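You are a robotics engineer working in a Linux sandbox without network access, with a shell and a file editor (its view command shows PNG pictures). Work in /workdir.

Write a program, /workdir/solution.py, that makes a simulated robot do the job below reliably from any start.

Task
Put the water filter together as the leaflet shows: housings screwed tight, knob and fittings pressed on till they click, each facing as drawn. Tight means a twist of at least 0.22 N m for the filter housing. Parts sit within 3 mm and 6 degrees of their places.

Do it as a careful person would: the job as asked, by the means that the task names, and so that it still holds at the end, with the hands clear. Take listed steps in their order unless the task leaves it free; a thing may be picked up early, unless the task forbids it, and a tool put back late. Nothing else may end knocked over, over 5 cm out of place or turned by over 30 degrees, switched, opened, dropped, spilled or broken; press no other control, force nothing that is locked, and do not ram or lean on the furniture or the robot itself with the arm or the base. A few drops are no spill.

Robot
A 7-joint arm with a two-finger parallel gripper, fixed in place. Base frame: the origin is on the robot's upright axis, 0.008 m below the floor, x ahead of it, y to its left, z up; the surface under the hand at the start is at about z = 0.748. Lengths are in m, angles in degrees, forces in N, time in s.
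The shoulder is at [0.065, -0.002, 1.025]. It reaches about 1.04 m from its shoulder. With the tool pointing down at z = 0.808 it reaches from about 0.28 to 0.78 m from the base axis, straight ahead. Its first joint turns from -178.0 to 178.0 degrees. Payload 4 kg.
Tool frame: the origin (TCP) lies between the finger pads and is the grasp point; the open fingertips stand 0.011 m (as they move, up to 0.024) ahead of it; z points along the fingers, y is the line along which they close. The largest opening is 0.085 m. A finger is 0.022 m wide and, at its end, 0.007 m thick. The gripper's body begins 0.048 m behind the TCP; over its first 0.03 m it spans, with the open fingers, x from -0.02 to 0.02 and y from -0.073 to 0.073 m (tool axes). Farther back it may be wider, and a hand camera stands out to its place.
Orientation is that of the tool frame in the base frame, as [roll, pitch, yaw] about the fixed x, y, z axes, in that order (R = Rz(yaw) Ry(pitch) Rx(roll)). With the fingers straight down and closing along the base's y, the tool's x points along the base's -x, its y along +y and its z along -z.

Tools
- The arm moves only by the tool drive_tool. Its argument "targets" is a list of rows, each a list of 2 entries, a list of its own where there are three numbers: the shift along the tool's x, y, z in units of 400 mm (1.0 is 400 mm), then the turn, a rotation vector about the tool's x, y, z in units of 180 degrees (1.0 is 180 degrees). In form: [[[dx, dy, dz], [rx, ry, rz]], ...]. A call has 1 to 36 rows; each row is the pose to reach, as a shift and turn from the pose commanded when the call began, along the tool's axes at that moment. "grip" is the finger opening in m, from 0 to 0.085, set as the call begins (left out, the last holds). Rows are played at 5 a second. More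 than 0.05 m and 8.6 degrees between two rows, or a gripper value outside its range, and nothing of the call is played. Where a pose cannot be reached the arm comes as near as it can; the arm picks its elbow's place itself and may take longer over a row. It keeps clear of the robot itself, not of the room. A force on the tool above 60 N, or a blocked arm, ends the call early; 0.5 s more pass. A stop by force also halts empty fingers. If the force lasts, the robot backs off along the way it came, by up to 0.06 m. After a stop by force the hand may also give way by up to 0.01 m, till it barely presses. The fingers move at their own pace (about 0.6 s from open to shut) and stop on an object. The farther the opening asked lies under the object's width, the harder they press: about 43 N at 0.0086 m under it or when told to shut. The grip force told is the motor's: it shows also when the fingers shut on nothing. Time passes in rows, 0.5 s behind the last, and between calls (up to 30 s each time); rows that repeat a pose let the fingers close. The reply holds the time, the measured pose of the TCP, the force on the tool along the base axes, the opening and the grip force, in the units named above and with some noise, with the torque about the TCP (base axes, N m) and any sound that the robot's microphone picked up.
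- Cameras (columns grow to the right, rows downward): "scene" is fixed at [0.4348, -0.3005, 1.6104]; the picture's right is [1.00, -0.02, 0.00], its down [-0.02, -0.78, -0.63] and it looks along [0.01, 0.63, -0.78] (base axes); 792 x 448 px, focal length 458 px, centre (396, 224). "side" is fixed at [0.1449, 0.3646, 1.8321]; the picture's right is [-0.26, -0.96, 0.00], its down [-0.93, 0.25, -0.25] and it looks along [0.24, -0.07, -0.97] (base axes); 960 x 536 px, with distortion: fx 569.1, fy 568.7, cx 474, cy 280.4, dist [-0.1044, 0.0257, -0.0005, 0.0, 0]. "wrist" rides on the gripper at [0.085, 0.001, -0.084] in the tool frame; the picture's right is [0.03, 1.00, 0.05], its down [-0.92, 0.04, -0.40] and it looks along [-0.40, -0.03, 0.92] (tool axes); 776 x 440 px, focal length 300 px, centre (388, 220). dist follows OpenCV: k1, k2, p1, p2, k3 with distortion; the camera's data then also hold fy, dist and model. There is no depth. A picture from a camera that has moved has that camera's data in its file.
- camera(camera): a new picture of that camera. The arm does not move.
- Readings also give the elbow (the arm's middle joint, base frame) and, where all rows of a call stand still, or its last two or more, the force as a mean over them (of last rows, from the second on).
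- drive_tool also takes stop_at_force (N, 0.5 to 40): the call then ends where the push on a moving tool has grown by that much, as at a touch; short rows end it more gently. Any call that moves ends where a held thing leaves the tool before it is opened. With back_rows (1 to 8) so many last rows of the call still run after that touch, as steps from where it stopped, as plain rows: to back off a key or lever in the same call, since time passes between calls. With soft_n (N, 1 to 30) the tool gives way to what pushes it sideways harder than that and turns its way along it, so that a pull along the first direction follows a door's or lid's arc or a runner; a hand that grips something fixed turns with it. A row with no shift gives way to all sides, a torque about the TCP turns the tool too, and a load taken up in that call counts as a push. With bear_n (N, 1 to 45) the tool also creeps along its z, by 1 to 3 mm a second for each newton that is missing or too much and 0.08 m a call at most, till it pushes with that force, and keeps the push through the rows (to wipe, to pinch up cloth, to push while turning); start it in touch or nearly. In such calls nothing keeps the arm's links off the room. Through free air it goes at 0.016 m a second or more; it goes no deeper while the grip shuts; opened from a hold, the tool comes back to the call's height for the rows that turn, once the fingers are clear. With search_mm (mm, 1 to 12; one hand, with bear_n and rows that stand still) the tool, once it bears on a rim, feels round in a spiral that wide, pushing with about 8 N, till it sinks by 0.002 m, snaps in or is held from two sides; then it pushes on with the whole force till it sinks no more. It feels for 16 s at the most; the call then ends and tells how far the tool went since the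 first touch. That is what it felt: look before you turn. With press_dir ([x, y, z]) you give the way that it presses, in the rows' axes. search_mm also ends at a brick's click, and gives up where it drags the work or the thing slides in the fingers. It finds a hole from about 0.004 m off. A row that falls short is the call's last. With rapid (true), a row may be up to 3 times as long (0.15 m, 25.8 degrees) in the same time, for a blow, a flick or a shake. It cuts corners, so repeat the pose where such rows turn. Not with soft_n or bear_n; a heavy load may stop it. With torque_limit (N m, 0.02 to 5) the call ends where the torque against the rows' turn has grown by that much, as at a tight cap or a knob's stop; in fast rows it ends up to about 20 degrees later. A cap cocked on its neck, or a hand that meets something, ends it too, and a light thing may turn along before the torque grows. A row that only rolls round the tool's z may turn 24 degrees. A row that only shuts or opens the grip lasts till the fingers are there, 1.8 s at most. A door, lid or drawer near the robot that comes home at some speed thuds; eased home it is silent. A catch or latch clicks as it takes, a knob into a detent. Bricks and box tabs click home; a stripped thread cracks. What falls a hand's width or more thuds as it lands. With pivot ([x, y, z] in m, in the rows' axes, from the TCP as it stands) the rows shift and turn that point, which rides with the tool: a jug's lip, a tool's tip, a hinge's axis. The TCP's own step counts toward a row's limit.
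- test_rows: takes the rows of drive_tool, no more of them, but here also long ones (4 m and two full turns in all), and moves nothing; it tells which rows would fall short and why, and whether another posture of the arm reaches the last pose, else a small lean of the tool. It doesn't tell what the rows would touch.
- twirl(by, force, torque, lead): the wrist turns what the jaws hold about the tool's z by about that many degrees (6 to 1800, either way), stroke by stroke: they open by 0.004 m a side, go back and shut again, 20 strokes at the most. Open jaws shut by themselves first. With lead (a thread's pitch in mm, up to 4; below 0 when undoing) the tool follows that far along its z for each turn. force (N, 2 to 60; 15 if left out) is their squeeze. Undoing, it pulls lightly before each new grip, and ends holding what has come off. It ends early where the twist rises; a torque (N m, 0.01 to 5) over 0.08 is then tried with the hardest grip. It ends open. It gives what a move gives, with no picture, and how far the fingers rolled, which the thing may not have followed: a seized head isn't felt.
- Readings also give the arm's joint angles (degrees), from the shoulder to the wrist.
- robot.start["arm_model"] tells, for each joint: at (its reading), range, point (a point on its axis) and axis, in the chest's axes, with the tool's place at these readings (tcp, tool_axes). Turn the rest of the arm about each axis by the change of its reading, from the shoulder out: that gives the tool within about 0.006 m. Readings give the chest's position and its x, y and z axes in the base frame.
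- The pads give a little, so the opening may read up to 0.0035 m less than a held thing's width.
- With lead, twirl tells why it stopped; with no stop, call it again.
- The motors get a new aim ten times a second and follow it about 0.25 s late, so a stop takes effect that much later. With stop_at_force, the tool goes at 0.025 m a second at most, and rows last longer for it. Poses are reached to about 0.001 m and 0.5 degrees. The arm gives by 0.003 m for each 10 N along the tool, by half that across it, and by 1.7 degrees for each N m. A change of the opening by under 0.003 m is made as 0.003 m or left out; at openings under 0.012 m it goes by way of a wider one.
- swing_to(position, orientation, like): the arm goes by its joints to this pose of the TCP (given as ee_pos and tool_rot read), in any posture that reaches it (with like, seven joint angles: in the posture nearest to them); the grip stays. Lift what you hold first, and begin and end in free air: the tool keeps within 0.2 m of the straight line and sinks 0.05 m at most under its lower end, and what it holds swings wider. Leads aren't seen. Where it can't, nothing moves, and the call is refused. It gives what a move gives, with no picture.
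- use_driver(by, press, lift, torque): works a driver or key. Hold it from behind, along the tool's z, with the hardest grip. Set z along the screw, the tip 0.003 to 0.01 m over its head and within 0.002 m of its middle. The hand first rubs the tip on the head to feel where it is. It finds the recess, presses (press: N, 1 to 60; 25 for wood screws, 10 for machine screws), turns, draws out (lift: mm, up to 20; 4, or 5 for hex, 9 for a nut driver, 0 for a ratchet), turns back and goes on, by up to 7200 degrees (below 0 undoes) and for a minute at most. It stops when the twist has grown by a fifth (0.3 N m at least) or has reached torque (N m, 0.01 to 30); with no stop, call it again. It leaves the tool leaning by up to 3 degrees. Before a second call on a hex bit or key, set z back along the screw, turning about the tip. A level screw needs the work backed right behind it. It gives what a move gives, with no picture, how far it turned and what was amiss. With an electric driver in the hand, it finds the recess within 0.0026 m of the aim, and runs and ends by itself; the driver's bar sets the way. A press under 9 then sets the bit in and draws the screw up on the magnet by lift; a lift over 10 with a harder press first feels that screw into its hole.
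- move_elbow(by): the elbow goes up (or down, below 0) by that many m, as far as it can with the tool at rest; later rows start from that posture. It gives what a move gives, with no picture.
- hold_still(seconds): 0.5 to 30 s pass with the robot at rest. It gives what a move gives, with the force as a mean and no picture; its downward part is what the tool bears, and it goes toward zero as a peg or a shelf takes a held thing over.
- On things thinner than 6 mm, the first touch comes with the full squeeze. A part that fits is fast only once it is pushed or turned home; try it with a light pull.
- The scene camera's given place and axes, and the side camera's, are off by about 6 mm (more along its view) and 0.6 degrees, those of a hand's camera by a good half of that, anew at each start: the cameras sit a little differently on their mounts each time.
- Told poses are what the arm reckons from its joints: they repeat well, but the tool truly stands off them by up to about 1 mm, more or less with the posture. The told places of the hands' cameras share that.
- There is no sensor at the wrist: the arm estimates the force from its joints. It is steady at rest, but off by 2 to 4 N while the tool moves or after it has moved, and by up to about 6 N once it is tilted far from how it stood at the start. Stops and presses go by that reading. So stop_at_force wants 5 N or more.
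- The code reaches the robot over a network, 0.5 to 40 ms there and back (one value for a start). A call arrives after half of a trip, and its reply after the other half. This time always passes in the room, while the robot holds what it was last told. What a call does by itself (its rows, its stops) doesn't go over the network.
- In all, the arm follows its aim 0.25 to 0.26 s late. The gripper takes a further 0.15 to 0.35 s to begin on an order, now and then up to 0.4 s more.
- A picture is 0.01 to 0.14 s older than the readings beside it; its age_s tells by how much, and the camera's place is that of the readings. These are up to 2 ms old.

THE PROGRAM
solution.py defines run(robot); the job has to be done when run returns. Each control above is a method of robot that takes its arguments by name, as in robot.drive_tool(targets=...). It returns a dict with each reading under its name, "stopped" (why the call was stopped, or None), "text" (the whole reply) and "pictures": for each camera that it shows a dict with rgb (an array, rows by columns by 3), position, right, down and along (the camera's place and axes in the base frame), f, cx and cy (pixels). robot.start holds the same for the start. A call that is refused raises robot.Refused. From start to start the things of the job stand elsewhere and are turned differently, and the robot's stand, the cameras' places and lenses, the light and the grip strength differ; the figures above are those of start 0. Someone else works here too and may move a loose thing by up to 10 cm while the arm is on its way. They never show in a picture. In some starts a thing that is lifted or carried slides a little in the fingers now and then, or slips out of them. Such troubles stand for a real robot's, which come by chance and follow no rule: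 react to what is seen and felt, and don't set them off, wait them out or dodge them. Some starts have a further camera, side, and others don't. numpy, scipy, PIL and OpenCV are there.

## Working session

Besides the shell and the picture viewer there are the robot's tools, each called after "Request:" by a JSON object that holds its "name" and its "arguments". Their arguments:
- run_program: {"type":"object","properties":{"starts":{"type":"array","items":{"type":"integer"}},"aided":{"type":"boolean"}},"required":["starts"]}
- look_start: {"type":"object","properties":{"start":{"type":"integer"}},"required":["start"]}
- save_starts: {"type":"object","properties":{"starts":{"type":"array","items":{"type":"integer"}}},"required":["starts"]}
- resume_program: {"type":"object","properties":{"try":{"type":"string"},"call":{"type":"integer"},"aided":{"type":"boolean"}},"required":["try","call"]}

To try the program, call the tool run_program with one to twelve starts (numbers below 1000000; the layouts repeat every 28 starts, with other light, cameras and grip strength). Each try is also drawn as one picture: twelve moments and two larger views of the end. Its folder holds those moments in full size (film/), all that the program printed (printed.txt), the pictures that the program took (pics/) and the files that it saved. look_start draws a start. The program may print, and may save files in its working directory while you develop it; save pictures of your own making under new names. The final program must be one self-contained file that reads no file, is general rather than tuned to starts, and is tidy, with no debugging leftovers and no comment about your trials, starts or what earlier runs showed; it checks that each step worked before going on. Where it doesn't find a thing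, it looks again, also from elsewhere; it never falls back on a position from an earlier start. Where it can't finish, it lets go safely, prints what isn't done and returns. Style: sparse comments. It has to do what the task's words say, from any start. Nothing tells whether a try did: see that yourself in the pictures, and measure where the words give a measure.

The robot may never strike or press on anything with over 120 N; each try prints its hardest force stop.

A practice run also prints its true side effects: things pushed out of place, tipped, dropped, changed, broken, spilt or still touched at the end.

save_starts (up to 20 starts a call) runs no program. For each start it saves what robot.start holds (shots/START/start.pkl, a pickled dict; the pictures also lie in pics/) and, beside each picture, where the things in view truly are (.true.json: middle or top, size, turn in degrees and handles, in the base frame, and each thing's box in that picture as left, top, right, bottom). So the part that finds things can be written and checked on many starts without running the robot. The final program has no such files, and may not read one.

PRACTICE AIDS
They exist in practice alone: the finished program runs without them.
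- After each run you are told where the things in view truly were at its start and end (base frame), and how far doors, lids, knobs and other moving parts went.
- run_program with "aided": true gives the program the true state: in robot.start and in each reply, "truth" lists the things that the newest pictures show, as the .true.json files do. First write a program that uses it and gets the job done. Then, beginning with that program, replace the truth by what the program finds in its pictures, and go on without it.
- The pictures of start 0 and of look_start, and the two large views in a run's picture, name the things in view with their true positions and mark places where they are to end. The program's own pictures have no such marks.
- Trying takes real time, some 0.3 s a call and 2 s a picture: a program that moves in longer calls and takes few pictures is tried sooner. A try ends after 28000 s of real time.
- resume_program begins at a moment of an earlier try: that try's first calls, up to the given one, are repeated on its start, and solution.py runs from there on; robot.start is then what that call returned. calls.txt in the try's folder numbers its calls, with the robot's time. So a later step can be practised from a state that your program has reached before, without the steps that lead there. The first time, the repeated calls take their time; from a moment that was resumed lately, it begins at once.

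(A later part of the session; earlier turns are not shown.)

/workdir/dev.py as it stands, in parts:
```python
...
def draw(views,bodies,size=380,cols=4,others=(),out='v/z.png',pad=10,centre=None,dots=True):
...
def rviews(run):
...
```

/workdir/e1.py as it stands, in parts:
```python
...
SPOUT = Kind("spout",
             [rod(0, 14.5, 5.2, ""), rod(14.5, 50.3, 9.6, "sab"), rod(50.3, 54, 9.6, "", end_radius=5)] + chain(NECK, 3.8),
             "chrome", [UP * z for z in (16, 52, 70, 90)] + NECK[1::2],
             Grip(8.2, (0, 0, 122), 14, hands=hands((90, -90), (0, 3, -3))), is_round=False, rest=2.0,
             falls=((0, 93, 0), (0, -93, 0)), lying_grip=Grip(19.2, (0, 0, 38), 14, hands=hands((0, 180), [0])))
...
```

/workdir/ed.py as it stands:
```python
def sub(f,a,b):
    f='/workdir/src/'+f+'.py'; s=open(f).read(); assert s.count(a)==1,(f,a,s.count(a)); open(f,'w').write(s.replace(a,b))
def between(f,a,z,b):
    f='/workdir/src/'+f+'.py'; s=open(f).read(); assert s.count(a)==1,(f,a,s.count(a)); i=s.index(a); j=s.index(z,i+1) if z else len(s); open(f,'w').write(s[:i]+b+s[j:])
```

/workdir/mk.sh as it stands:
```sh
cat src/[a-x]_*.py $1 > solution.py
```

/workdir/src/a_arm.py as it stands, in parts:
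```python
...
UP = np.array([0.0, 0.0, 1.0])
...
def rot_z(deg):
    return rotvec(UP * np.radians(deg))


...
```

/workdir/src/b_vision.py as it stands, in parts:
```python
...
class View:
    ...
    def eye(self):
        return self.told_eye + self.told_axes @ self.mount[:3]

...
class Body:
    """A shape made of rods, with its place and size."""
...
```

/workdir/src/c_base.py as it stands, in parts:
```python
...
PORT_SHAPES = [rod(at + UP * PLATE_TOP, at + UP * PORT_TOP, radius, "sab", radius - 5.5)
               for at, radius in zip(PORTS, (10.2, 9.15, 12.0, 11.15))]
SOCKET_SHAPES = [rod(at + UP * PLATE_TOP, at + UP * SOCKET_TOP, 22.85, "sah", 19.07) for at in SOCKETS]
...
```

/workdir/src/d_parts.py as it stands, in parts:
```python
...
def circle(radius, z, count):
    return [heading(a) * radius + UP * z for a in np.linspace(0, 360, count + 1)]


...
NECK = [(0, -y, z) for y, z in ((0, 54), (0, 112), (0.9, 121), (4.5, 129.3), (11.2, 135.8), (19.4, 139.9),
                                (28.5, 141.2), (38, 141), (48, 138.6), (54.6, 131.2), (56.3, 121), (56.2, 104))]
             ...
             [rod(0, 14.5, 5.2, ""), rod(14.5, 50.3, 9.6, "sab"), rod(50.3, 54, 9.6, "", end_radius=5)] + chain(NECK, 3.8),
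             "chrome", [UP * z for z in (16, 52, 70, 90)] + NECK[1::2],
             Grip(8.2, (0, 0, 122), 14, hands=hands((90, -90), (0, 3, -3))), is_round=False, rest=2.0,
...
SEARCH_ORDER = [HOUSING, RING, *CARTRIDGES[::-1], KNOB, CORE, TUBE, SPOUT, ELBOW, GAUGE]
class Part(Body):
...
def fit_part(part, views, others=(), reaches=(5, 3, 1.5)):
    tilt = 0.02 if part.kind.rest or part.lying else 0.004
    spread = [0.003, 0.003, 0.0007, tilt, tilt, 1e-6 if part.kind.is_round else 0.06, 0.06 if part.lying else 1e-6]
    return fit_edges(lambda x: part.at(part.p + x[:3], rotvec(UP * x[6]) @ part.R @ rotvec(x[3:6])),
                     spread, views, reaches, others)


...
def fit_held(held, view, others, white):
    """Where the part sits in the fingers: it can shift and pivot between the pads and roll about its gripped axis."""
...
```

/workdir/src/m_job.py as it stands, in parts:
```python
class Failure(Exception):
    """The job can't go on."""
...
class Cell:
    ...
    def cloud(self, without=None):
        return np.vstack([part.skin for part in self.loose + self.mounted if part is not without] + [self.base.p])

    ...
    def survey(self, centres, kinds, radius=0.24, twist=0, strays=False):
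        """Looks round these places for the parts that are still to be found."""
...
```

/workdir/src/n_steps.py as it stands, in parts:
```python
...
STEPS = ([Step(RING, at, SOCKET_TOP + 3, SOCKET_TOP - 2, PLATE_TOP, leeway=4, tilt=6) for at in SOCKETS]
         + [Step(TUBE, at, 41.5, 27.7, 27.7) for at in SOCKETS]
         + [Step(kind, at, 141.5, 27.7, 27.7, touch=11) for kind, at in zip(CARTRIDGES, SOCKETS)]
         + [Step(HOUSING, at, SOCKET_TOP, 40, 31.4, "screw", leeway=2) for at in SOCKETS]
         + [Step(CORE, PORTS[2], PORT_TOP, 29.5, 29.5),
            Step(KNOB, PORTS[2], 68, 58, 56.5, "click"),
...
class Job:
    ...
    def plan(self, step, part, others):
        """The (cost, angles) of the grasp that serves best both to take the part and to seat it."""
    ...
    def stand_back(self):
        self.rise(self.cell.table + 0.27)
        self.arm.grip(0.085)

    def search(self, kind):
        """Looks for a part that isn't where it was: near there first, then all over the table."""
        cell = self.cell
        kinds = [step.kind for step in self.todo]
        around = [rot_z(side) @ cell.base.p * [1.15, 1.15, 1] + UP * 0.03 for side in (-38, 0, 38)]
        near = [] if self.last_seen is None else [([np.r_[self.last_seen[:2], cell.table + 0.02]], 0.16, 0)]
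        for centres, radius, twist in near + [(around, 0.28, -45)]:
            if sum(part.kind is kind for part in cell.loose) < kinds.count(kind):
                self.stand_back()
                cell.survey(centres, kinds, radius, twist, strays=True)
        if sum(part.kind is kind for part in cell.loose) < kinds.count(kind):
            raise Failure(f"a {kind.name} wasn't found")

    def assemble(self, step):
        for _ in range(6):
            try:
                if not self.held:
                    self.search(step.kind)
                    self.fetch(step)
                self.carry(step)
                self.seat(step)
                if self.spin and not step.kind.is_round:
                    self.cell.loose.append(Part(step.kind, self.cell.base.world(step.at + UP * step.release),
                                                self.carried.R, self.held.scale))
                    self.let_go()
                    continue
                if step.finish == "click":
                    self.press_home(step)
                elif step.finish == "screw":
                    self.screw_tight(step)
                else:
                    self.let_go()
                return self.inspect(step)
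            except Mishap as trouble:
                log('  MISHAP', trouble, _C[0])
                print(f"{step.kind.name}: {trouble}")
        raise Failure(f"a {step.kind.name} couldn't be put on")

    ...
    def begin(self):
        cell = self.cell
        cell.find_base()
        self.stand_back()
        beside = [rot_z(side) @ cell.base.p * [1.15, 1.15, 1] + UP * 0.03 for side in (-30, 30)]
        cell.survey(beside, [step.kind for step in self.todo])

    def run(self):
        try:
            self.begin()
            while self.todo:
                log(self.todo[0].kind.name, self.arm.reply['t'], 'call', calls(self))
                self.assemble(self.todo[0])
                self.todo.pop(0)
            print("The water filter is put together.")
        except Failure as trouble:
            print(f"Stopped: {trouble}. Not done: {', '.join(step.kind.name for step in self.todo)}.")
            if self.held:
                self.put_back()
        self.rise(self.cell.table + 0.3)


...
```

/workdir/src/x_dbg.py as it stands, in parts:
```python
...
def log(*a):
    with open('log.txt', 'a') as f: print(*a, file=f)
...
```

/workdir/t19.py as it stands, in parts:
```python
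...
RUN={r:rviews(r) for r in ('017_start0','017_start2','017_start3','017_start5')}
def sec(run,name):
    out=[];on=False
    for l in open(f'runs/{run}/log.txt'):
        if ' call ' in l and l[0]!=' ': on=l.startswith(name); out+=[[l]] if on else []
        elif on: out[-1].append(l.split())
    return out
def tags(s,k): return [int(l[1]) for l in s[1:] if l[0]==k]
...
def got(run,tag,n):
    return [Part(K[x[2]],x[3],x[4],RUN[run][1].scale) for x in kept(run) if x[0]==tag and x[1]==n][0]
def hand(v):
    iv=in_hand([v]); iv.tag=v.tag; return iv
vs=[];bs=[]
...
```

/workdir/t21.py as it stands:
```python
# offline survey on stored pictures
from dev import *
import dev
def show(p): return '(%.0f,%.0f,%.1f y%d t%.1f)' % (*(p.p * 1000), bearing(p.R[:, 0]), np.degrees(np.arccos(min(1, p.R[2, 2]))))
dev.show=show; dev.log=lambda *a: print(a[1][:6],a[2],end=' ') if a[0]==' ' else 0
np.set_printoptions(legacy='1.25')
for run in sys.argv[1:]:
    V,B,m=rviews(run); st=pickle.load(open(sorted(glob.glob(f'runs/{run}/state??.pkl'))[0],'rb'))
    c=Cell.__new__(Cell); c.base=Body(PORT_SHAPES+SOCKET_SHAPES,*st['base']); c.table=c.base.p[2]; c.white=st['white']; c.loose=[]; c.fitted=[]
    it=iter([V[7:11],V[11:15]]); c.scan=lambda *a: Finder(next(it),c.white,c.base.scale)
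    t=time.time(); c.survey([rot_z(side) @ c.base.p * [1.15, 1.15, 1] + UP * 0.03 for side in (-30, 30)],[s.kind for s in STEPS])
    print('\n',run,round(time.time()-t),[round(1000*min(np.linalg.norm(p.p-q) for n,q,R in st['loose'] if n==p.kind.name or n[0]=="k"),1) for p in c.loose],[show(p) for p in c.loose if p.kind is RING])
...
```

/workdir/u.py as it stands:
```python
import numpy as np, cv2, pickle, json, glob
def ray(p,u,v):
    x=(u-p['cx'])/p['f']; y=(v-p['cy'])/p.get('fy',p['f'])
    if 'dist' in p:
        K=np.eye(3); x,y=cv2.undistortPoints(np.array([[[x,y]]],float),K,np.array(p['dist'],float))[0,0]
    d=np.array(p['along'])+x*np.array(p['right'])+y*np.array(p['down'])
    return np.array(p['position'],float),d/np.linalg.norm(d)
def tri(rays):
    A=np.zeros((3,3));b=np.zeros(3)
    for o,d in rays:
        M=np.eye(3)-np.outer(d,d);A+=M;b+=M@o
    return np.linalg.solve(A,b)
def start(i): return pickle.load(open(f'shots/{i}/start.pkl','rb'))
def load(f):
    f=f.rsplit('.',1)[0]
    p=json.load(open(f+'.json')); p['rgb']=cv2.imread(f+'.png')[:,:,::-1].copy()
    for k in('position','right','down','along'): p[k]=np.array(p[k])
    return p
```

```bash
cd /workdir && grep "^  spout" runs/01[257]_start*/log.txt; sed -i 's/if n==p.kind.name),1)/if n==p.kind.name or n[0]=="k"),1)/' t21.py; cat >> t21.py <<'E'
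    sp=[p for p in c.loose if p.kind is SPOUT]
    VS=globals().get('VS',[])+V[7:11]; BS=globals().get('BS',[])+[sp]*4
draw(VS,BS,240,cols=8)
E
python t21.py 017_start2 017_start3 | cut -c1-520 | tail -3
```

```text
runs/012_start1/log.txt:  spout [0.16, 0.11, 0.08]
runs/015_start0/log.txt:  spout [0.2, 0.12, 0.07]
runs/015_start2/log.txt:  spout [0.16, 0.08, 0.07]
runs/015_start3/log.txt:  spout [0.22, 0.11, 0.09]
runs/015_start5/log.txt:  spout [0.19, 0.08, 0.07]
runs/017_start0/log.txt:  spout [0.21, 0.12, 0.07]
runs/017_start2/log.txt:  spout [0.15, 0.08, 0.07]
runs/017_start3/log.txt:  spout [0.22, 0.11, 0.09]
runs/017_start5/log.txt:  spout [0.2, 0.07, 0.07]
 017_start2 15 [0.0, 0.0, 0.2, 0.1, 0.0, 0.1, 562.1, 0.0, 0.0, 0.8, 0.0, 0.0, 0.0, 0.0, 0.0, 0.0, 1.0] ['(318,694,756.2 y137 t0.3)', '(253,741,756.2 y143 t0.1)', '(181,798,756.5 y143 t0.2)']
filter [0.43, 0.41, 0.37, 0.03, 0.02, 0.02] sealin [0.62, 0.6, 0.57, 0.03, 0.0, 0.01] orange [0.53, 0.03, 0.02, 0.02] black  [0.46, 0.11, 0.1, 0.07] white  [0.45, 0.08, 0.06, 0.07] knob [0.63, 0.11, 0.07, 0.05] valve  [0.43, 0.03, 0.02, 0.01] core t [0.55, 0.43, 0.39, 0.16, 0.14, 0.09] spout [0.24, 0.11, 0.1, 0.06] hose e [0.61, 0.15, 0.14, 0.12] pressu [0.47, 0.15, 0.18, 0.1] 
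 017_start3 16 [0.0, 0.0, 0.1, 0.0, 0.1, 0.1, 0.0, 0.0, 0.0, 0.6, 0.0, 0.0, 0.0, 0.0, 0.0, 0.0, 0.1] ['(341,665,771.8 y120 t0.4)', '(303,731,772.1 y120 t0.5)', '(255,799,772.5 y119 t0.8)']
```

View /workdir/v/z.png

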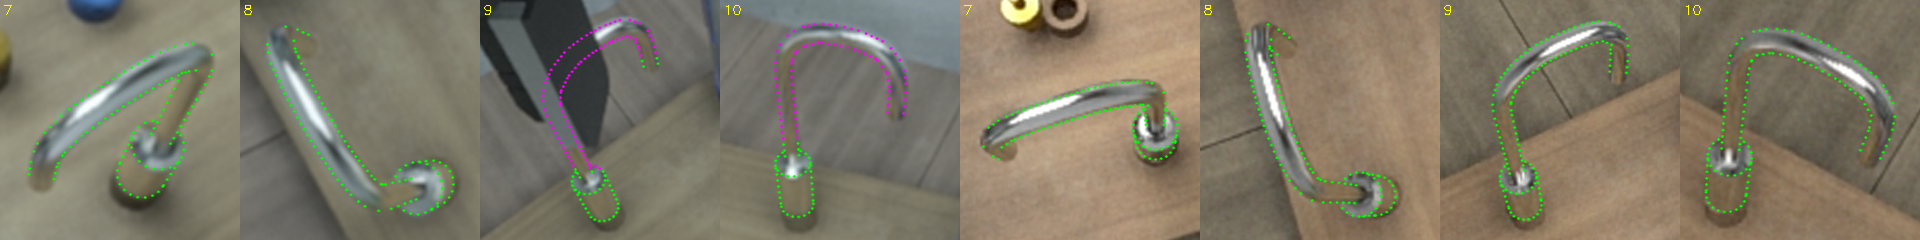

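```bash
cd /workdir && cat > e1.py <<'E'
from ed import *
sub('d_parts','[UP * z for z in (16, 52, 70, 90)] + NECK[1::2]','circle(6, 53, 3) + NECK[2:10]')
between('n_steps','    def search','    def assemble','''    def boards(self, sides):
        return [rot_z(side) @ self.cell.base.p * [1.15, 1.15, 1] + UP * 0.03 for side in sides]

    def search(self, kind):
        """Looks for a part that isn't where it was: near there first, then all over the table."""
        cell = self.cell
        wanted = [step.kind for step in self.todo if step.kind is kind]
        near = [] if self.last_seen is None else [([np.r_[self.last_seen[:2], cell.table + 0.02]], 0.18, 0)]
        for centres, radius, twist in near + [(self.boards((-38, 0, 38)), 0.28, -45)]:
            if sum(part.kind is kind for part in cell.loose) < len(wanted):
                self.stand_back()
                cell.survey(centres, wanted, radius, twist, strays=True)
        if not any(part.kind is kind for part in cell.loose):
            raise Failure(f"the {kind.name} wasn't found")

''')
between('n_steps','        beside = [','    def run(self)','''        for sides, twist in (((-30, 30), 0), ((36, -36), -45)):
            if len(cell.loose) < len(self.todo):
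                cell.survey(self.boards(sides), [step.kind for step in self.todo], twist=twist)

''')
sub('n_steps','''raise Failure(f"a {step.kind.name} couldn't''','''raise Failure(f"the {step.kind.name} couldn't''')
E
python e1.py; python t21.py 017_start2 017_start3 017_start5 012_start1| grep -o "spout [^]]*]"; sh mk.sh; cat > t22.py <<'E'
# offline planning on a stored state
from dev import *
class Rb: pass
for run in sys.argv[1:]:
    r=Rb(); r.start=pickle.load(open(f'runs/{run}/start.pkl','rb')); r.start['pictures']['wrist']['rgb']=np.zeros((440,776,3),np.uint8)
    job=Job(r); c=job.cell; s=pickle.load(open(sorted(glob.glob(f'runs/{run}/state??.pkl'))[0],'rb')); K={k.name:k for k in SEARCH_ORDER}
    c.base=Body(PORT_SHAPES+SOCKET_SHAPES,*s['base']); c.table=c.base.p[2]; c.loose=[Part(K[n],p,R,c.base.scale) for n,p,R in s['loose']]
    for st in STEPS:
        t=time.time(); pl=[(*job.plan(st,p,c.cloud(p)),p) for p in c.loose if p.kind is st.kind]
        if not pl: continue
        cost,ang,p=min(pl,key=lambda x:x[0]); c.loose.remove(p); c.fitted.append(Part(st.kind,(st.at+UP*st.seat)*c.base.scale/1000,np.eye(3),c.base.scale))
        print(st.kind.name[:4],round(cost,1),ang and ang[1:],'%.0fs'%(time.time()-t),end='; ')
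    print()
E
python t22.py 017_start2 017_start5
```

```text
spout [0.15, 0.1, 0.09, 0.06]
spout [0.25, 0.12, 0.11, 0.08]
spout [0.26, 0.08, 0.07, 0.06]
spout [0.18, 0.11, 0.1, 0.08]
seal 0.3 (0, 0, -10) 9s; seal 1.7 (0, 0, -10) 8s; seal 7.0 (0, -16, -10) 7s; core 0.3 (0, 0, 0) 1s; core 0.3 (0, 0, 0) 0s; core 0.6 (0, 0, 0) 0s; whit 0.8 (0, 0, 0) 0s; blac 0.7 (0, 0, 0) 0s; filt 0.4 (0, 0, 0) 0s; filt 0.4 (0, 0, 0) 0s; filt 0.3 (0, 0, 0) 0s; valv 0.9 (0, 8, 0) 0s; knob 0.9 (0, 0, 0) 0s; hose 3.5 (180, 24, 0) 0s; pres 1.1 (-90, 8, 0) 0s; spou 0.6 (90, 0, 0) 0s; 
seal 0.3 (0, 0, -10) 16s; seal 5.8 (0, -16, 0) 15s; seal 7.9 (0, -24, 0) 9s; core 0.2 (0, 0, 0) 1s; core 0.2 (0, 0, 0) 1s; core 0.8 (0, -8, 0) 1s; whit 0.7 (0, 0, 0) 0s; blac 0.8 (0, 0, 0) 0s; oran 0.8 (0, 0, 0) 0s; filt 0.2 (0, 0, 0) 0s; filt 0.3 (0, 0, 0) 0s; filt 0.3 (0, 0, 0) 0s; valv 0.9 (0, 8, 0) 0s; knob 0.7 (0, 0, 0) 0s; hose 1.5 (180, 32, 0) 0s; pres 0.4 (-90, 8, 0) 0s; spou 0.6 (90, 0, 0) 0s; 
```

Request:
{"name": "run_program", "arguments": {"starts": [2,8,11,12,18,22], "aided": true}}

```text
start 2: the program ran to its end; ended at 1084 s after 689 calls; force stops 0; side effects: none; picture: runs/018_start2/film.png
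truly, at the start (base frame, m): filter base middle [0.394, 0.419, 0.757], turned -31.0 degrees; sealing ring middle [0.181, 0.798, 0.759], turned 26.0 degrees; core tube middle [0.122, 0.698, 0.807], turned -152.0 degrees; white sediment cartridge middle [0.139, 0.568, 0.802], turned 63.0 degrees; sealing ring middle [0.253, 0.741, 0.759], turned 59.0 degrees; core tube middle [0.192, 0.631, 0.807], turned -128.0 degrees; black carbon cartridge middle [0.043, 0.651, 0.802], turned 178.0 degrees; sealing ring middle [0.317, 0.694, 0.759], turned -152.0 degrees; core tube middle [0.244, 0.576, 0.807], turned 74.0 degrees; orange ceramic cartridge middle [0.179, 0.516, 0.802], turned -39.0 degrees; valve core middle [0.655, 0.229, 0.771], turned 52.0 degrees; filter housing middle [0.506, 0.201, 0.809], turned -98.0 degrees; filter housing middle [0.601, 0.128, 0.809], turned 98.0 degrees; filter housing middle [0.657, 0.077, 0.809], turned 76.0 degrees; hose elbow middle [0.646, 0.346, 0.774], turned -38.0 degrees; pressure gauge middle [0.592, 0.279, 0.785], turned -141.0 degrees
truly, at the end (base frame, m): filter base middle [0.394, 0.419, 0.757], turned -31.0 degrees; sealing ring middle [0.481, 0.401, 0.765], turned 165.0 degrees; core tube middle [0.481, 0.401, 0.821], turned -13.0 degrees; white sediment cartridge middle [0.338, 0.486, 0.815], turned -177.0 degrees; sealing ring middle [0.408, 0.444, 0.765], turned -177.0 degrees; core tube middle [0.337, 0.486, 0.821], turned 50.0 degrees; black carbon cartridge middle [0.41, 0.444, 0.815], turned 77.0 degrees; sealing ring middle [0.336, 0.486, 0.765], turned -16.0 degrees; core tube middle [0.409, 0.444, 0.821], turned -36.0 degrees; orange ceramic cartridge middle [0.48, 0.401, 0.815], turned -119.0 degrees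; valve core middle [0.408, 0.362, 0.784], turned -158.0 degrees; filter housing middle [0.409, 0.444, 0.827], turned -26.0 degrees; filter housing middle [0.337, 0.486, 0.827], turned -10.0 degrees; filter housing middle [0.481, 0.401, 0.827], turned 136.0 degrees; hose elbow middle [0.265, 0.447, 0.787], turned -31.0 degrees; pressure gauge middle [0.337, 0.405, 0.798], turned -31.0 degrees
The water filter is put together.

start 8: the program ran to its end; ended at 951 s after 568 calls; force stops 0; side effects: none; picture: runs/018_start8/film.png
truly, at the start (base frame, m): filter base middle [0.435, 0.354, 0.771], turned -45.0 degrees; sealing ring middle [0.344, 0.76, 0.773], turned -138.0 degrees; core tube middle [0.216, 0.713, 0.823], turned 4.0 degrees; white sediment cartridge middle [0.167, 0.678, 0.817], turned 100.0 degrees; sealing ring middle [0.377, 0.681, 0.773], turned 52.0 degrees; core tube middle [0.301, 0.628, 0.823], turned -97.0 degrees; black carbon cartridge middle [0.182, 0.607, 0.817], turned -122.0 degrees; sealing ring middle [0.418, 0.602, 0.773], turned -169.0 degrees; core tube middle [0.314, 0.562, 0.823], turned 105.0 degrees; orange ceramic cartridge middle [0.22, 0.514, 0.817], turned 31.0 degrees; valve core middle [0.652, 0.086, 0.784], turned -134.0 degrees; filter housing middle [0.506, 0.074, 0.825], turned 176.0 degrees; filter housing middle [0.576, 0.052, 0.825], turned 29.0 degrees; filter housing middle [0.637, -0.054, 0.825], turned 146.0 degrees; hose elbow middle [0.677, 0.23, 0.788], turned -50.0 degrees; pressure gauge middle [0.608, 0.174, 0.8], turned -50.0 degrees
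truly, at the end (base frame, m): filter base middle [0.436, 0.353, 0.771], turned -45.0 degrees; sealing ring middle [0.458, 0.374, 0.779], turned 1.0 degrees; core tube middle [0.518, 0.313, 0.837], turned -168.0 degrees; white sediment cartridge middle [0.396, 0.435, 0.831], turned -135.0 degrees; sealing ring middle [0.519, 0.312, 0.779], turned -136.0 degrees; core tube middle [0.395, 0.435, 0.837], turned 86.0 degrees; black carbon cartridge middle [0.457, 0.374, 0.831], turned 143.0 degrees; sealing ring middle [0.395, 0.435, 0.779], turned -88.0 degrees; core tube middle [0.457, 0.374, 0.837], turned 14.0 degrees; orange ceramic cartridge middle [0.518, 0.313, 0.831], turned -63.0 degrees; valve core middle [0.436, 0.291, 0.799], turned 0.0 degrees; filter housing middle [0.519, 0.313, 0.843], turned -117.0 degrees; filter housing middle [0.395, 0.435, 0.843], turned -67.0 degrees; filter housing middle [0.457, 0.374, 0.843], turned -133.0 degrees; hose elbow middle [0.313, 0.414, 0.802], turned -45.0 degrees; pressure gauge middle [0.374, 0.353, 0.814], turned -45.0 degrees
The water filter is put together.

start 11: the program ran to its end; ended at 1026 s after 626 calls; force stops 0; side effects: none; picture: runs/018_start11/film.png
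truly, at the start (base frame, m): filter base middle [0.302, 0.456, 0.756], turned -39.0 degrees; sealing ring middle [0.032, 0.814, 0.759], turned -126.0 degrees; core tube middle [-0.037, 0.701, 0.807], turned 97.0 degrees; white sediment cartridge middle [0.045, 0.527, 0.802], turned -70.0 degrees; sealing ring middle [0.096, 0.767, 0.759], turned -113.0 degrees; core tube middle [0.054, 0.667, 0.807], turned -40.0 degrees; black carbon cartridge middle [-0.005, 0.6, 0.802], turned -166.0 degrees; sealing ring middle [0.168, 0.71, 0.759], turned 72.0 degrees; core tube middle [0.076, 0.616, 0.807], turned 53.0 degrees; orange ceramic cartridge middle [-0.079, 0.645, 0.802], turned -70.0 degrees; valve core middle [0.579, 0.331, 0.771], turned 53.0 degrees; filter housing middle [0.419, 0.289, 0.809], turned 94.0 degrees; filter housing middle [0.506, 0.258, 0.809], turned -143.0 degrees; filter housing middle [0.568, 0.191, 0.809], turned 137.0 degrees; hose elbow middle [0.567, 0.449, 0.774], turned -37.0 degrees; pressure gauge middle [0.517, 0.4, 0.783], turned 55.0 degrees
truly, at the end (base frame, m): filter base middle [0.302, 0.457, 0.756], turned -39.0 degrees; sealing ring middle [0.387, 0.425, 0.764], turned -20.0 degrees; core tube middle [0.386, 0.426, 0.821], turned -114.0 degrees; white sediment cartridge middle [0.255, 0.534, 0.815], turned 84.0 degrees; sealing ring middle [0.32, 0.479, 0.764], turned -46.0 degrees; core tube middle [0.255, 0.533, 0.821], turned 69.0 degrees; black carbon cartridge middle [0.321, 0.48, 0.815], turned -15.0 degrees; sealing ring middle [0.255, 0.533, 0.764], turned 118.0 degrees; core tube middle [0.321, 0.48, 0.821], turned -146.0 degrees; orange ceramic cartridge middle [0.387, 0.426, 0.815], turned 71.0 degrees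; valve core middle [0.307, 0.397, 0.784], turned 173.0 degrees; filter housing middle [0.32, 0.479, 0.827], turned -97.0 degrees; filter housing middle [0.254, 0.533, 0.827], turned 22.0 degrees; filter housing middle [0.386, 0.425, 0.827], turned -66.0 degrees; hose elbow middle [0.177, 0.505, 0.787], turned -40.0 degrees; pressure gauge middle [0.242, 0.451, 0.798], turned -39.0 degrees
sealing ring: it slipped from the fingers
The water filter is put together.

start 12: the program ran to its end; ended at 1049 s after 644 calls; force stops 0; side effects: none; picture: runs/018_start12/film.png
truly, at the start (base frame, m): filter base middle [0.445, 0.347, 0.766], turned -61.0 degrees; sealing ring middle [0.323, 0.747, 0.768], turned 43.0 degrees; core tube middle [0.225, 0.662, 0.816], turned -106.0 degrees; white sediment cartridge middle [0.286, 0.474, 0.81], turned -7.0 degrees; sealing ring middle [0.376, 0.685, 0.768], turned 44.0 degrees; core tube middle [0.31, 0.612, 0.816], turned -101.0 degrees; black carbon cartridge middle [0.212, 0.545, 0.81], turned -104.0 degrees; sealing ring middle [0.428, 0.615, 0.768], turned 63.0 degrees; core tube middle [0.352, 0.551, 0.816], turned 62.0 degrees; orange ceramic cartridge middle [0.152, 0.63, 0.81], turned -59.0 degrees; valve core middle [0.651, 0.117, 0.78], turned 40.0 degrees; filter housing middle [0.496, 0.121, 0.817], turned 80.0 degrees; filter housing middle [0.541, 0.026, 0.817], turned 63.0 degrees; filter housing middle [0.605, 0.005, 0.817], turned 9.0 degrees; hose elbow middle [0.667, 0.233, 0.783], turned -50.0 degrees; pressure gauge middle [0.602, 0.206, 0.792], turned 145.0 degrees
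truly, at the end (base frame, m): filter base middle [0.448, 0.349, 0.766], turned -62.0 degrees; sealing ring middle [0.434, 0.436, 0.774], turned 77.0 degrees; core tube middle [0.434, 0.436, 0.829], turned 50.0 degrees; white sediment cartridge middle [0.435, 0.436, 0.824], turned 151.0 degrees; sealing ring middle [0.513, 0.288, 0.774], turned 179.0 degrees; core tube middle [0.473, 0.362, 0.829], turned 57.0 degrees; black carbon cartridge middle [0.474, 0.362, 0.824], turned 41.0 degrees; sealing ring middle [0.473, 0.362, 0.774], turned -62.0 degrees; core tube middle [0.512, 0.288, 0.829], turned -129.0 degrees; orange ceramic cartridge middle [0.512, 0.288, 0.824], turned 79.0 degrees; valve core middle [0.431, 0.293, 0.793], turned 157.0 degrees; filter housing middle [0.434, 0.436, 0.835], turned -92.0 degrees; filter housing middle [0.473, 0.362, 0.835], turned -124.0 degrees; filter housing middle [0.513, 0.288, 0.835], turned 180.0 degrees; hose elbow middle [0.352, 0.439, 0.796], turned -59.0 degrees; pressure gauge middle [0.392, 0.366, 0.807], turned -62.0 degrees
The water filter is put together.

start 18: the program ran to its end; ended at 930 s after 527 calls; force stops 0; side effects: none; picture: runs/018_start18/film.png
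truly, at the start (base frame, m): filter base middle [0.367, 0.442, 0.765], turned -27.0 degrees; sealing ring middle [0.168, 0.821, 0.768], turned 40.0 degrees; core tube middle [0.093, 0.727, 0.817], turned 161.0 degrees; white sediment cartridge middle [0.002, 0.677, 0.811], turned -22.0 degrees; sealing ring middle [0.228, 0.749, 0.768], turned 42.0 degrees; core tube middle [0.164, 0.675, 0.817], turned -113.0 degrees; black carbon cartridge middle [0.115, 0.532, 0.811], turned -7.0 degrees; sealing ring middle [0.283, 0.691, 0.768], turned 65.0 degrees; core tube middle [0.205, 0.595, 0.817], turned 56.0 degrees; orange ceramic cartridge middle [0.088, 0.6, 0.811], turned 22.0 degrees; valve core middle [0.636, 0.266, 0.78], turned 49.0 degrees; filter housing middle [0.482, 0.239, 0.819], turned -98.0 degrees; filter housing middle [0.541, 0.159, 0.819], turned -94.0 degrees; filter housing middle [0.606, 0.123, 0.819], turned -160.0 degrees; hose elbow middle [0.584, 0.331, 0.781], turned -55.0 degrees; pressure gauge middle [0.609, 0.368, 0.792], turned -10.0 degrees
truly, at the end (base frame, m): filter base middle [0.369, 0.442, 0.765], turned -28.0 degrees; sealing ring middle [0.46, 0.428, 0.773], turned 162.0 degrees; core tube middle [0.46, 0.428, 0.831], turned 22.0 degrees; white sediment cartridge middle [0.305, 0.508, 0.825], turned 140.0 degrees; sealing ring middle [0.384, 0.468, 0.773], turned 44.0 degrees; core tube middle [0.306, 0.508, 0.831], turned 63.0 degrees; black carbon cartridge middle [0.383, 0.468, 0.825], turned -135.0 degrees; sealing ring middle [0.306, 0.507, 0.773], turned 149.0 degrees; core tube middle [0.383, 0.468, 0.831], turned -52.0 degrees; orange ceramic cartridge middle [0.46, 0.428, 0.825], turned -69.0 degrees; valve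 core middle [0.388, 0.383, 0.794], turned -150.0 degrees; filter housing middle [0.306, 0.508, 0.838], turned -20.0 degrees; filter housing middle [0.46, 0.428, 0.838], turned 154.0 degrees; filter housing middle [0.383, 0.468, 0.838], turned 95.0 degrees; hose elbow middle [0.586, 0.343, 0.765], turned -24.0 degrees; pressure gauge middle [0.61, 0.37, 0.792], turned -10.0 degrees
Stopped: the hose elbow can't be gripped where it is. Not done: hose elbow, pressure gauge, spout.

start 22: the program ran to its end; ended at 1181 s after 742 calls; force stops 0; side effects: none; picture: runs/018_start22/film.png
truly, at the start (base frame, m): filter base middle [0.323, 0.484, 0.753], turned -45.0 degrees; sealing ring middle [0.104, 0.833, 0.755], turned -126.0 degrees; core tube middle [0.017, 0.727, 0.802], turned 166.0 degrees; white sediment cartridge middle [0.109, 0.575, 0.796], turned 113.0 degrees; sealing ring middle [0.166, 0.772, 0.755], turned -132.0 degrees; core tube middle [0.075, 0.689, 0.802], turned 136.0 degrees; black carbon cartridge middle [0.025, 0.627, 0.796], turned 103.0 degrees; sealing ring middle [0.225, 0.719, 0.755], turned 23.0 degrees; core tube middle [0.125, 0.621, 0.802], turned 49.0 degrees; orange ceramic cartridge middle [-0.057, 0.689, 0.796], turned -162.0 degrees; valve core middle [0.626, 0.305, 0.767], turned 58.0 degrees; filter housing middle [0.51, 0.261, 0.803], turned -155.0 degrees; filter housing middle [0.579, 0.211, 0.803], turned 1.0 degrees; filter housing middle [0.647, 0.159, 0.803], turned 155.0 degrees; hose elbow middle [0.604, 0.417, 0.769], turned -32.0 degrees; pressure gauge middle [0.546, 0.327, 0.778], turned 106.0 degrees
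truly, at the end (base frame, m): filter base middle [0.322, 0.483, 0.753], turned -47.0 degrees; sealing ring middle [0.398, 0.442, 0.761], turned -85.0 degrees; core tube middle [0.398, 0.442, 0.815], turned -59.0 degrees; white sediment cartridge middle [0.288, 0.561, 0.809], turned -98.0 degrees; sealing ring middle [0.343, 0.502, 0.761], turned -87.0 degrees; core tube middle [0.291, 0.477, 0.765], turned 0.0 degrees; black carbon cartridge middle [0.342, 0.502, 0.809], turned -113.0 degrees; sealing ring middle [0.287, 0.561, 0.761], turned 67.0 degrees; core tube middle [0.343, 0.502, 0.815], turned -172.0 degrees; orange ceramic cartridge middle [0.398, 0.443, 0.809], turned -119.0 degrees; valve core middle [0.32, 0.426, 0.78], turned -179.0 degrees; filter housing middle [0.287, 0.562, 0.821], turned 153.0 degrees; filter housing middle [0.343, 0.502, 0.821], turned -56.0 degrees; filter housing middle [0.398, 0.443, 0.821], turned 74.0 degrees; hose elbow middle [0.21, 0.545, 0.783], turned -48.0 degrees; pressure gauge middle [0.265, 0.485, 0.793], turned -47.0 degrees
white cartridge: it doesn't go on
The water filter is put together.
```

```bash
cd /workdir; python rep.py 018; cat > sec.sh <<'E'
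awk -v k="call $2\$" '/^[a-z].* call /{p=($0~k)} p' runs/$1/log.txt | sed 's/ stopped in row.*touch/ t/; s/ e 0.0 0.0 0.0//' | cut -c1-130
E
sh sec.sh 018_start18 $(grep "^hose" runs/018_start18/log.txt | awk '{print $NF}'); grep -A1 "^  hose" runs/018_start18/log.txt; grep "down\|^[a-z].*call" runs/018_start22/log.txt | awk '/call/{printf "\n%s:",$1} /down/{sub(/.*\] /,""); printf " %d",$1}' | grep "whi\|bla\|ora\|kno"; grep -B5 -A9 "lost" runs/018_start11/log.txt | cut -c1-130
```

```text
## 018_start2 base [0.3934 0.4177 0.7346] -30.83 1.016 0.89 [- The water filter is put together.
rin@37 push1; whi@192 d6 [57 0.4,-0.7,2.6/0.3,-0.7,-0.0 0.83]; bla@226 d2; hou@274 938° 1.04 {z31.9}; hou@356 917° 0.47 {z31.9}; hou@457 933° 0.90 {z31.9}; cor@540 {z30.}; kno@562 d5 F16c look0.59; elb@599 F35c {y-0.2 z30.}; gau@630 F24c {y-0.2 z30.}; spo@658 F24c look0.54
## 018_start8 base [0.435  0.3528 0.7471] -45.09 1.0606 0.91 [ The water filter is put together.
rin@85 push1; whi@187 [55 0.5,-0.2,2.4/0.0,-0.7,-0.0 0.93]; ora@231 d5; hou@263 954° 0.57 {z32.9}; hou@317 961° 0.97 {z32.9}; hou@372 953° 0.98 {z32.9}; cor@427 {z30.1}; kno@450 F22c; elb@478 F34c {y-0.2 z30.1}; gau@508 F20c {y-0.1 z30.1}; spo@538 F25c
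## 018_start11 base [0.3002 0.4549 0.7338] -39.02 1.0339 0.88 [ sealing ring: it slipped from the fingers | The water filter is put together.
rin@87 push1 !it slipped from the fingers 98; whi@212 d9; bla@251 d2 [68 0.2,-0.0,2.4/-0.1,-0.2,-0.0 0.82]; ora@275 [73 0.2,0.3,2.8/0.1,-0.5,-0.0 0.88]; hou@297 1063° 1.05 {z32.1}; hou@357 1062° 0.60 {z32.1}; hou@416 1088° 0.50 {z32.1}; cor@475 d2 {z29.2}; kno@500 d6 F19c; elb@540 F36c {y-0.8 z29.2}; gau@571 F22c {y0.1 z29.2}; spo@598 F16c
## 018_start12 base [0.4435 0.3455 0.7434] -60.85 1.0162 0.88 [ The water filter is put together.
whi@172 [52 0.3,0.1,3.0/-0.4,-0.6,0.0 0.8]; ora@228 d4; hou@256 1026° 1.00 {z32.1}; hou@316 966° 0.64 {z32.1}; hou@415 1028° 0.76 {z32.1}; cor@472 {z29.2}; kno@492 d4 F30,30c; elb@547 d6 F38c look0.50 [98 0.1,-0.0,-0.4/0.2,0.2,3.1 0.68] {y3.1 z29.2}; gau@590 F22c {y0.0 z29.2}; spo@616 F16c
## 018_start18 base [0.3664 0.4406 0.7413] -26.75 1.0567 0.88 [ Stopped: the hose elbow can't be gripped where it is. Not done: hose elbow, pressure gauge, spout.
rin@37 push1; whi@187 d4; hou@261 1135° 0.49 {z32.8}; hou@335 1158° 1.13 {z32.8}; hou@400 1163° 0.72 [80 0.9,-0.9,2.5/0.8,-0.1,-0.0 0.73] {z32.8}; cor@463 {z30.}; kno@486 d5 F26c
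## 018_start22 base [0.3222 0.4832 0.7315] -44.86 0.9904 0.86 [ white cartridge: it doesn't go on | The water filter is put together.
whi@170 d32 !it doesn't go on 249; bla@261 d14; ora@310 d9; hou@349 1260° 1.04 {z31.8}; hou@429 1265° 0.42 {z31.8}; hou@507 1260° 0.61 {z31.8}; cor@586 {z28.8}; kno@607 d6 F28c; elb@649 d4 F28c {y-1.2 z28.8}; gau@687 F24c {y-0.2 z28.8}; spo@714 F16c
hose elbow 926.7 call 525
   plan inf None (592,319,756.7 y-55 t1.8)
  hose elbow [0.58, 0.11, 0.08, 0.08]
     (592,319,756.7 y-55 t1.8)
white: 47 47 47 47 47 47 47 47 47 47 47 47 47 47 47 47 47 47 47 47 47 47 47 47 47 47 47 47 47 47 46 28
black: 134 135 47 47 47 47 46 47 47 47 47 47 47 28
orange: 136 135 47 47 47 47 47 46 29
knob: 67 67 66 66 66 57
   plan 2.75 (0, 0, -8, -10) (31,812,757.1 y143 t0.2)
   look 28 0.8,0.9,-0.0/-0.2,-0.1,0.0 0.99
   look 29 -0.7,0.6,0.9/0.3,-0.5,-0.0 0.97
   grip e 0.3 1.0 2.9 F 0.1 0.3 1.3 w 2.5 29.7
it didn't come up e 0.0 0.0 0.0 F 0.4 0.8 -0.4 w 0.0 29.0 stopped in row 4: the held thing left the tool
lost e 0.0 0.0 0.0 F 0.4 0.8 -0.4 w 0.0 29.0 stopped in row 4: the held thing left the tool
  MISHAP it slipped from the fingers 98
  sealing ring [0.54, 0.03, 0.02]
     (39,814,756.3 y0 t1.0)
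   plan 2.98 (0, 0, -8, -10) (39,814,756.3 y143 t1.0)
   look 34 0.5,0.6,0.3/-0.0,-0.4,0.0 0.99
   look 35 -0.1,0.2,1.1/1.0,-0.7,-0.0 0.97
   grip e 0.1 -0.1 -0.1 F 0.4 1.1 0.5 w 5.5 33.9
     held -1.6,-0.7,0.8/-2.7,-0.8,-0.5 0.8
   base 36 [-0.8  0.7] -0.0 0.86 [  48.  -129.1]
```

```bash
cd /workdir && sh sec.sh 018_start12 547 | grep -v "down\|base"; sh sec.sh 018_start12 316 | grep -v "down\|base\|held" | sed -n 6,30p | cut -c1-100; grep -h "look" runs/018*/log.txt | awk '$NF<0.66' | tr '\n' ' '; cat > t23.py <<'E'
import t19; from t19 import *
for run,name in (('018_start12','hose'),('018_start2','spout'),('018_start2','knob')):
    RUN[run]=V,B,m=rviews(run); s=sec(run,name)[0]; lk=tags(s,'look'); p=got(run,'part',lk[-1])
    for k in lk: vs.append(V[k]); bs.append([fit_part(p,[V[k]])[0]])
    if name=='hose':
        k=tags(s,'base')[-2]; h=fit_held(got(run,'held',lk[-1]),V[k],[],np.ones(3))[0]; vs.append(hand(V[k])); bs.append([h])
draw(vs,bs,280,cols=7)
E
python t23.py
```

```text
hose elbow 930.8 call 547
   plan 2.45 (0, 180, 40, 5) (674,222,759.7 y-49 t0.2)
   look 93 1.7,-1.3,0.1/0.2,0.2,0.0 0.5
   look 94 -2.3,1.8,0.2/0.0,0.7,-0.6 0.61
   grip e 0.1 1.1 -0.6 F 5.4 -2.4 2.0 w 18.7 44.1
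     held -0.7,-0.2,-0.0/-1.3,-0.1,-1.7 0.59 -1.2,-0.1,0.5/-3.4,-1.5,-4.2 0.59
     held -0.0,0.2,-0.1/0.2,0.2,0.3 0.53 -0.2,0.2,-0.0/-2.2,-0.5,-2.5 0.59
     held -0.0,-0.4,0.1/-0.1,-0.3,-0.3 0.53 -0.4,-0.4,0.5/-2.3,-1.2,-2.9 0.58
   push 1.5 e 0.1 -0.2 21.0 F -2.1 -9.7 38.0 w 18.7 44.2 heard: snap
   check 98 0.1,-0.0,-0.4/0.2,0.2,3.1 0.68
   truth [-123.   -40.1] yaw 3.1 tilt 0 [29.2 74.4]
   stroke e 0.7 0.3 0.4 F -1.1 -1.1 2.6 w 53.6 17.9
     140 T 0.05 e 0.2 1.0 1.6 F -0.6 -0.8 5.8 w 53.6 17.2
   stroke e 0.4 0.6 -0.1 F -0.6 -0.9 -0.2 w 54.1 17.4
     167 T 0.15 F 0.2 -2.0 0.0 w 54.1 16.8 stopped in row 4: the torque grew by the amount asked
    twist 0.05
    twist 0.10
    twist 0.00
    twist -0.03
    twist 0.01
    twist 0.02
    twist 0.02
    twist 0.04
   stroke e 0.8 0.1 0.7 F 1.8 -3.3 2.6 w 54.1 17.2
     221 T 0.07 F -0.4 -3.7 1.6 w 54.1 16.6 stopped in row 8: the torque grew by the amount asked
    twist -0.07
    twist -0.14
    twist -0.10
    twist -0.10
    twist -0.12
    twist -0.11
    twist -0.08
    twist -0.12
   stroke e 0.6 0.2 0.3 F 4.0 -0.2 -0.9 w 53.6 17.4
     361 T 0.00 e 0.1 0.9 1.5 F 0.5 1.3 0.5 w 53.6 17.4
   stroke e 0.7 0.2 0.5 F 1.8 -0.3 0.8 w 53.3 17.3
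   look 87 0.5,0.4,0.1/-0.0,0.0,0.0 0.64    look 93 1.7,-1.3,0.1/0.2,0.2,0.0 0.5    look 94 -2.3,1.8,0.2/0.0,0.7,-0.6 0.61    look 89 0.6,-0.3,-0.0/-0.0,0.0,-0.0 0.59    look 105 0.0,-0.2,0.1/0.6,-0.4,-1.3 0.54 
```

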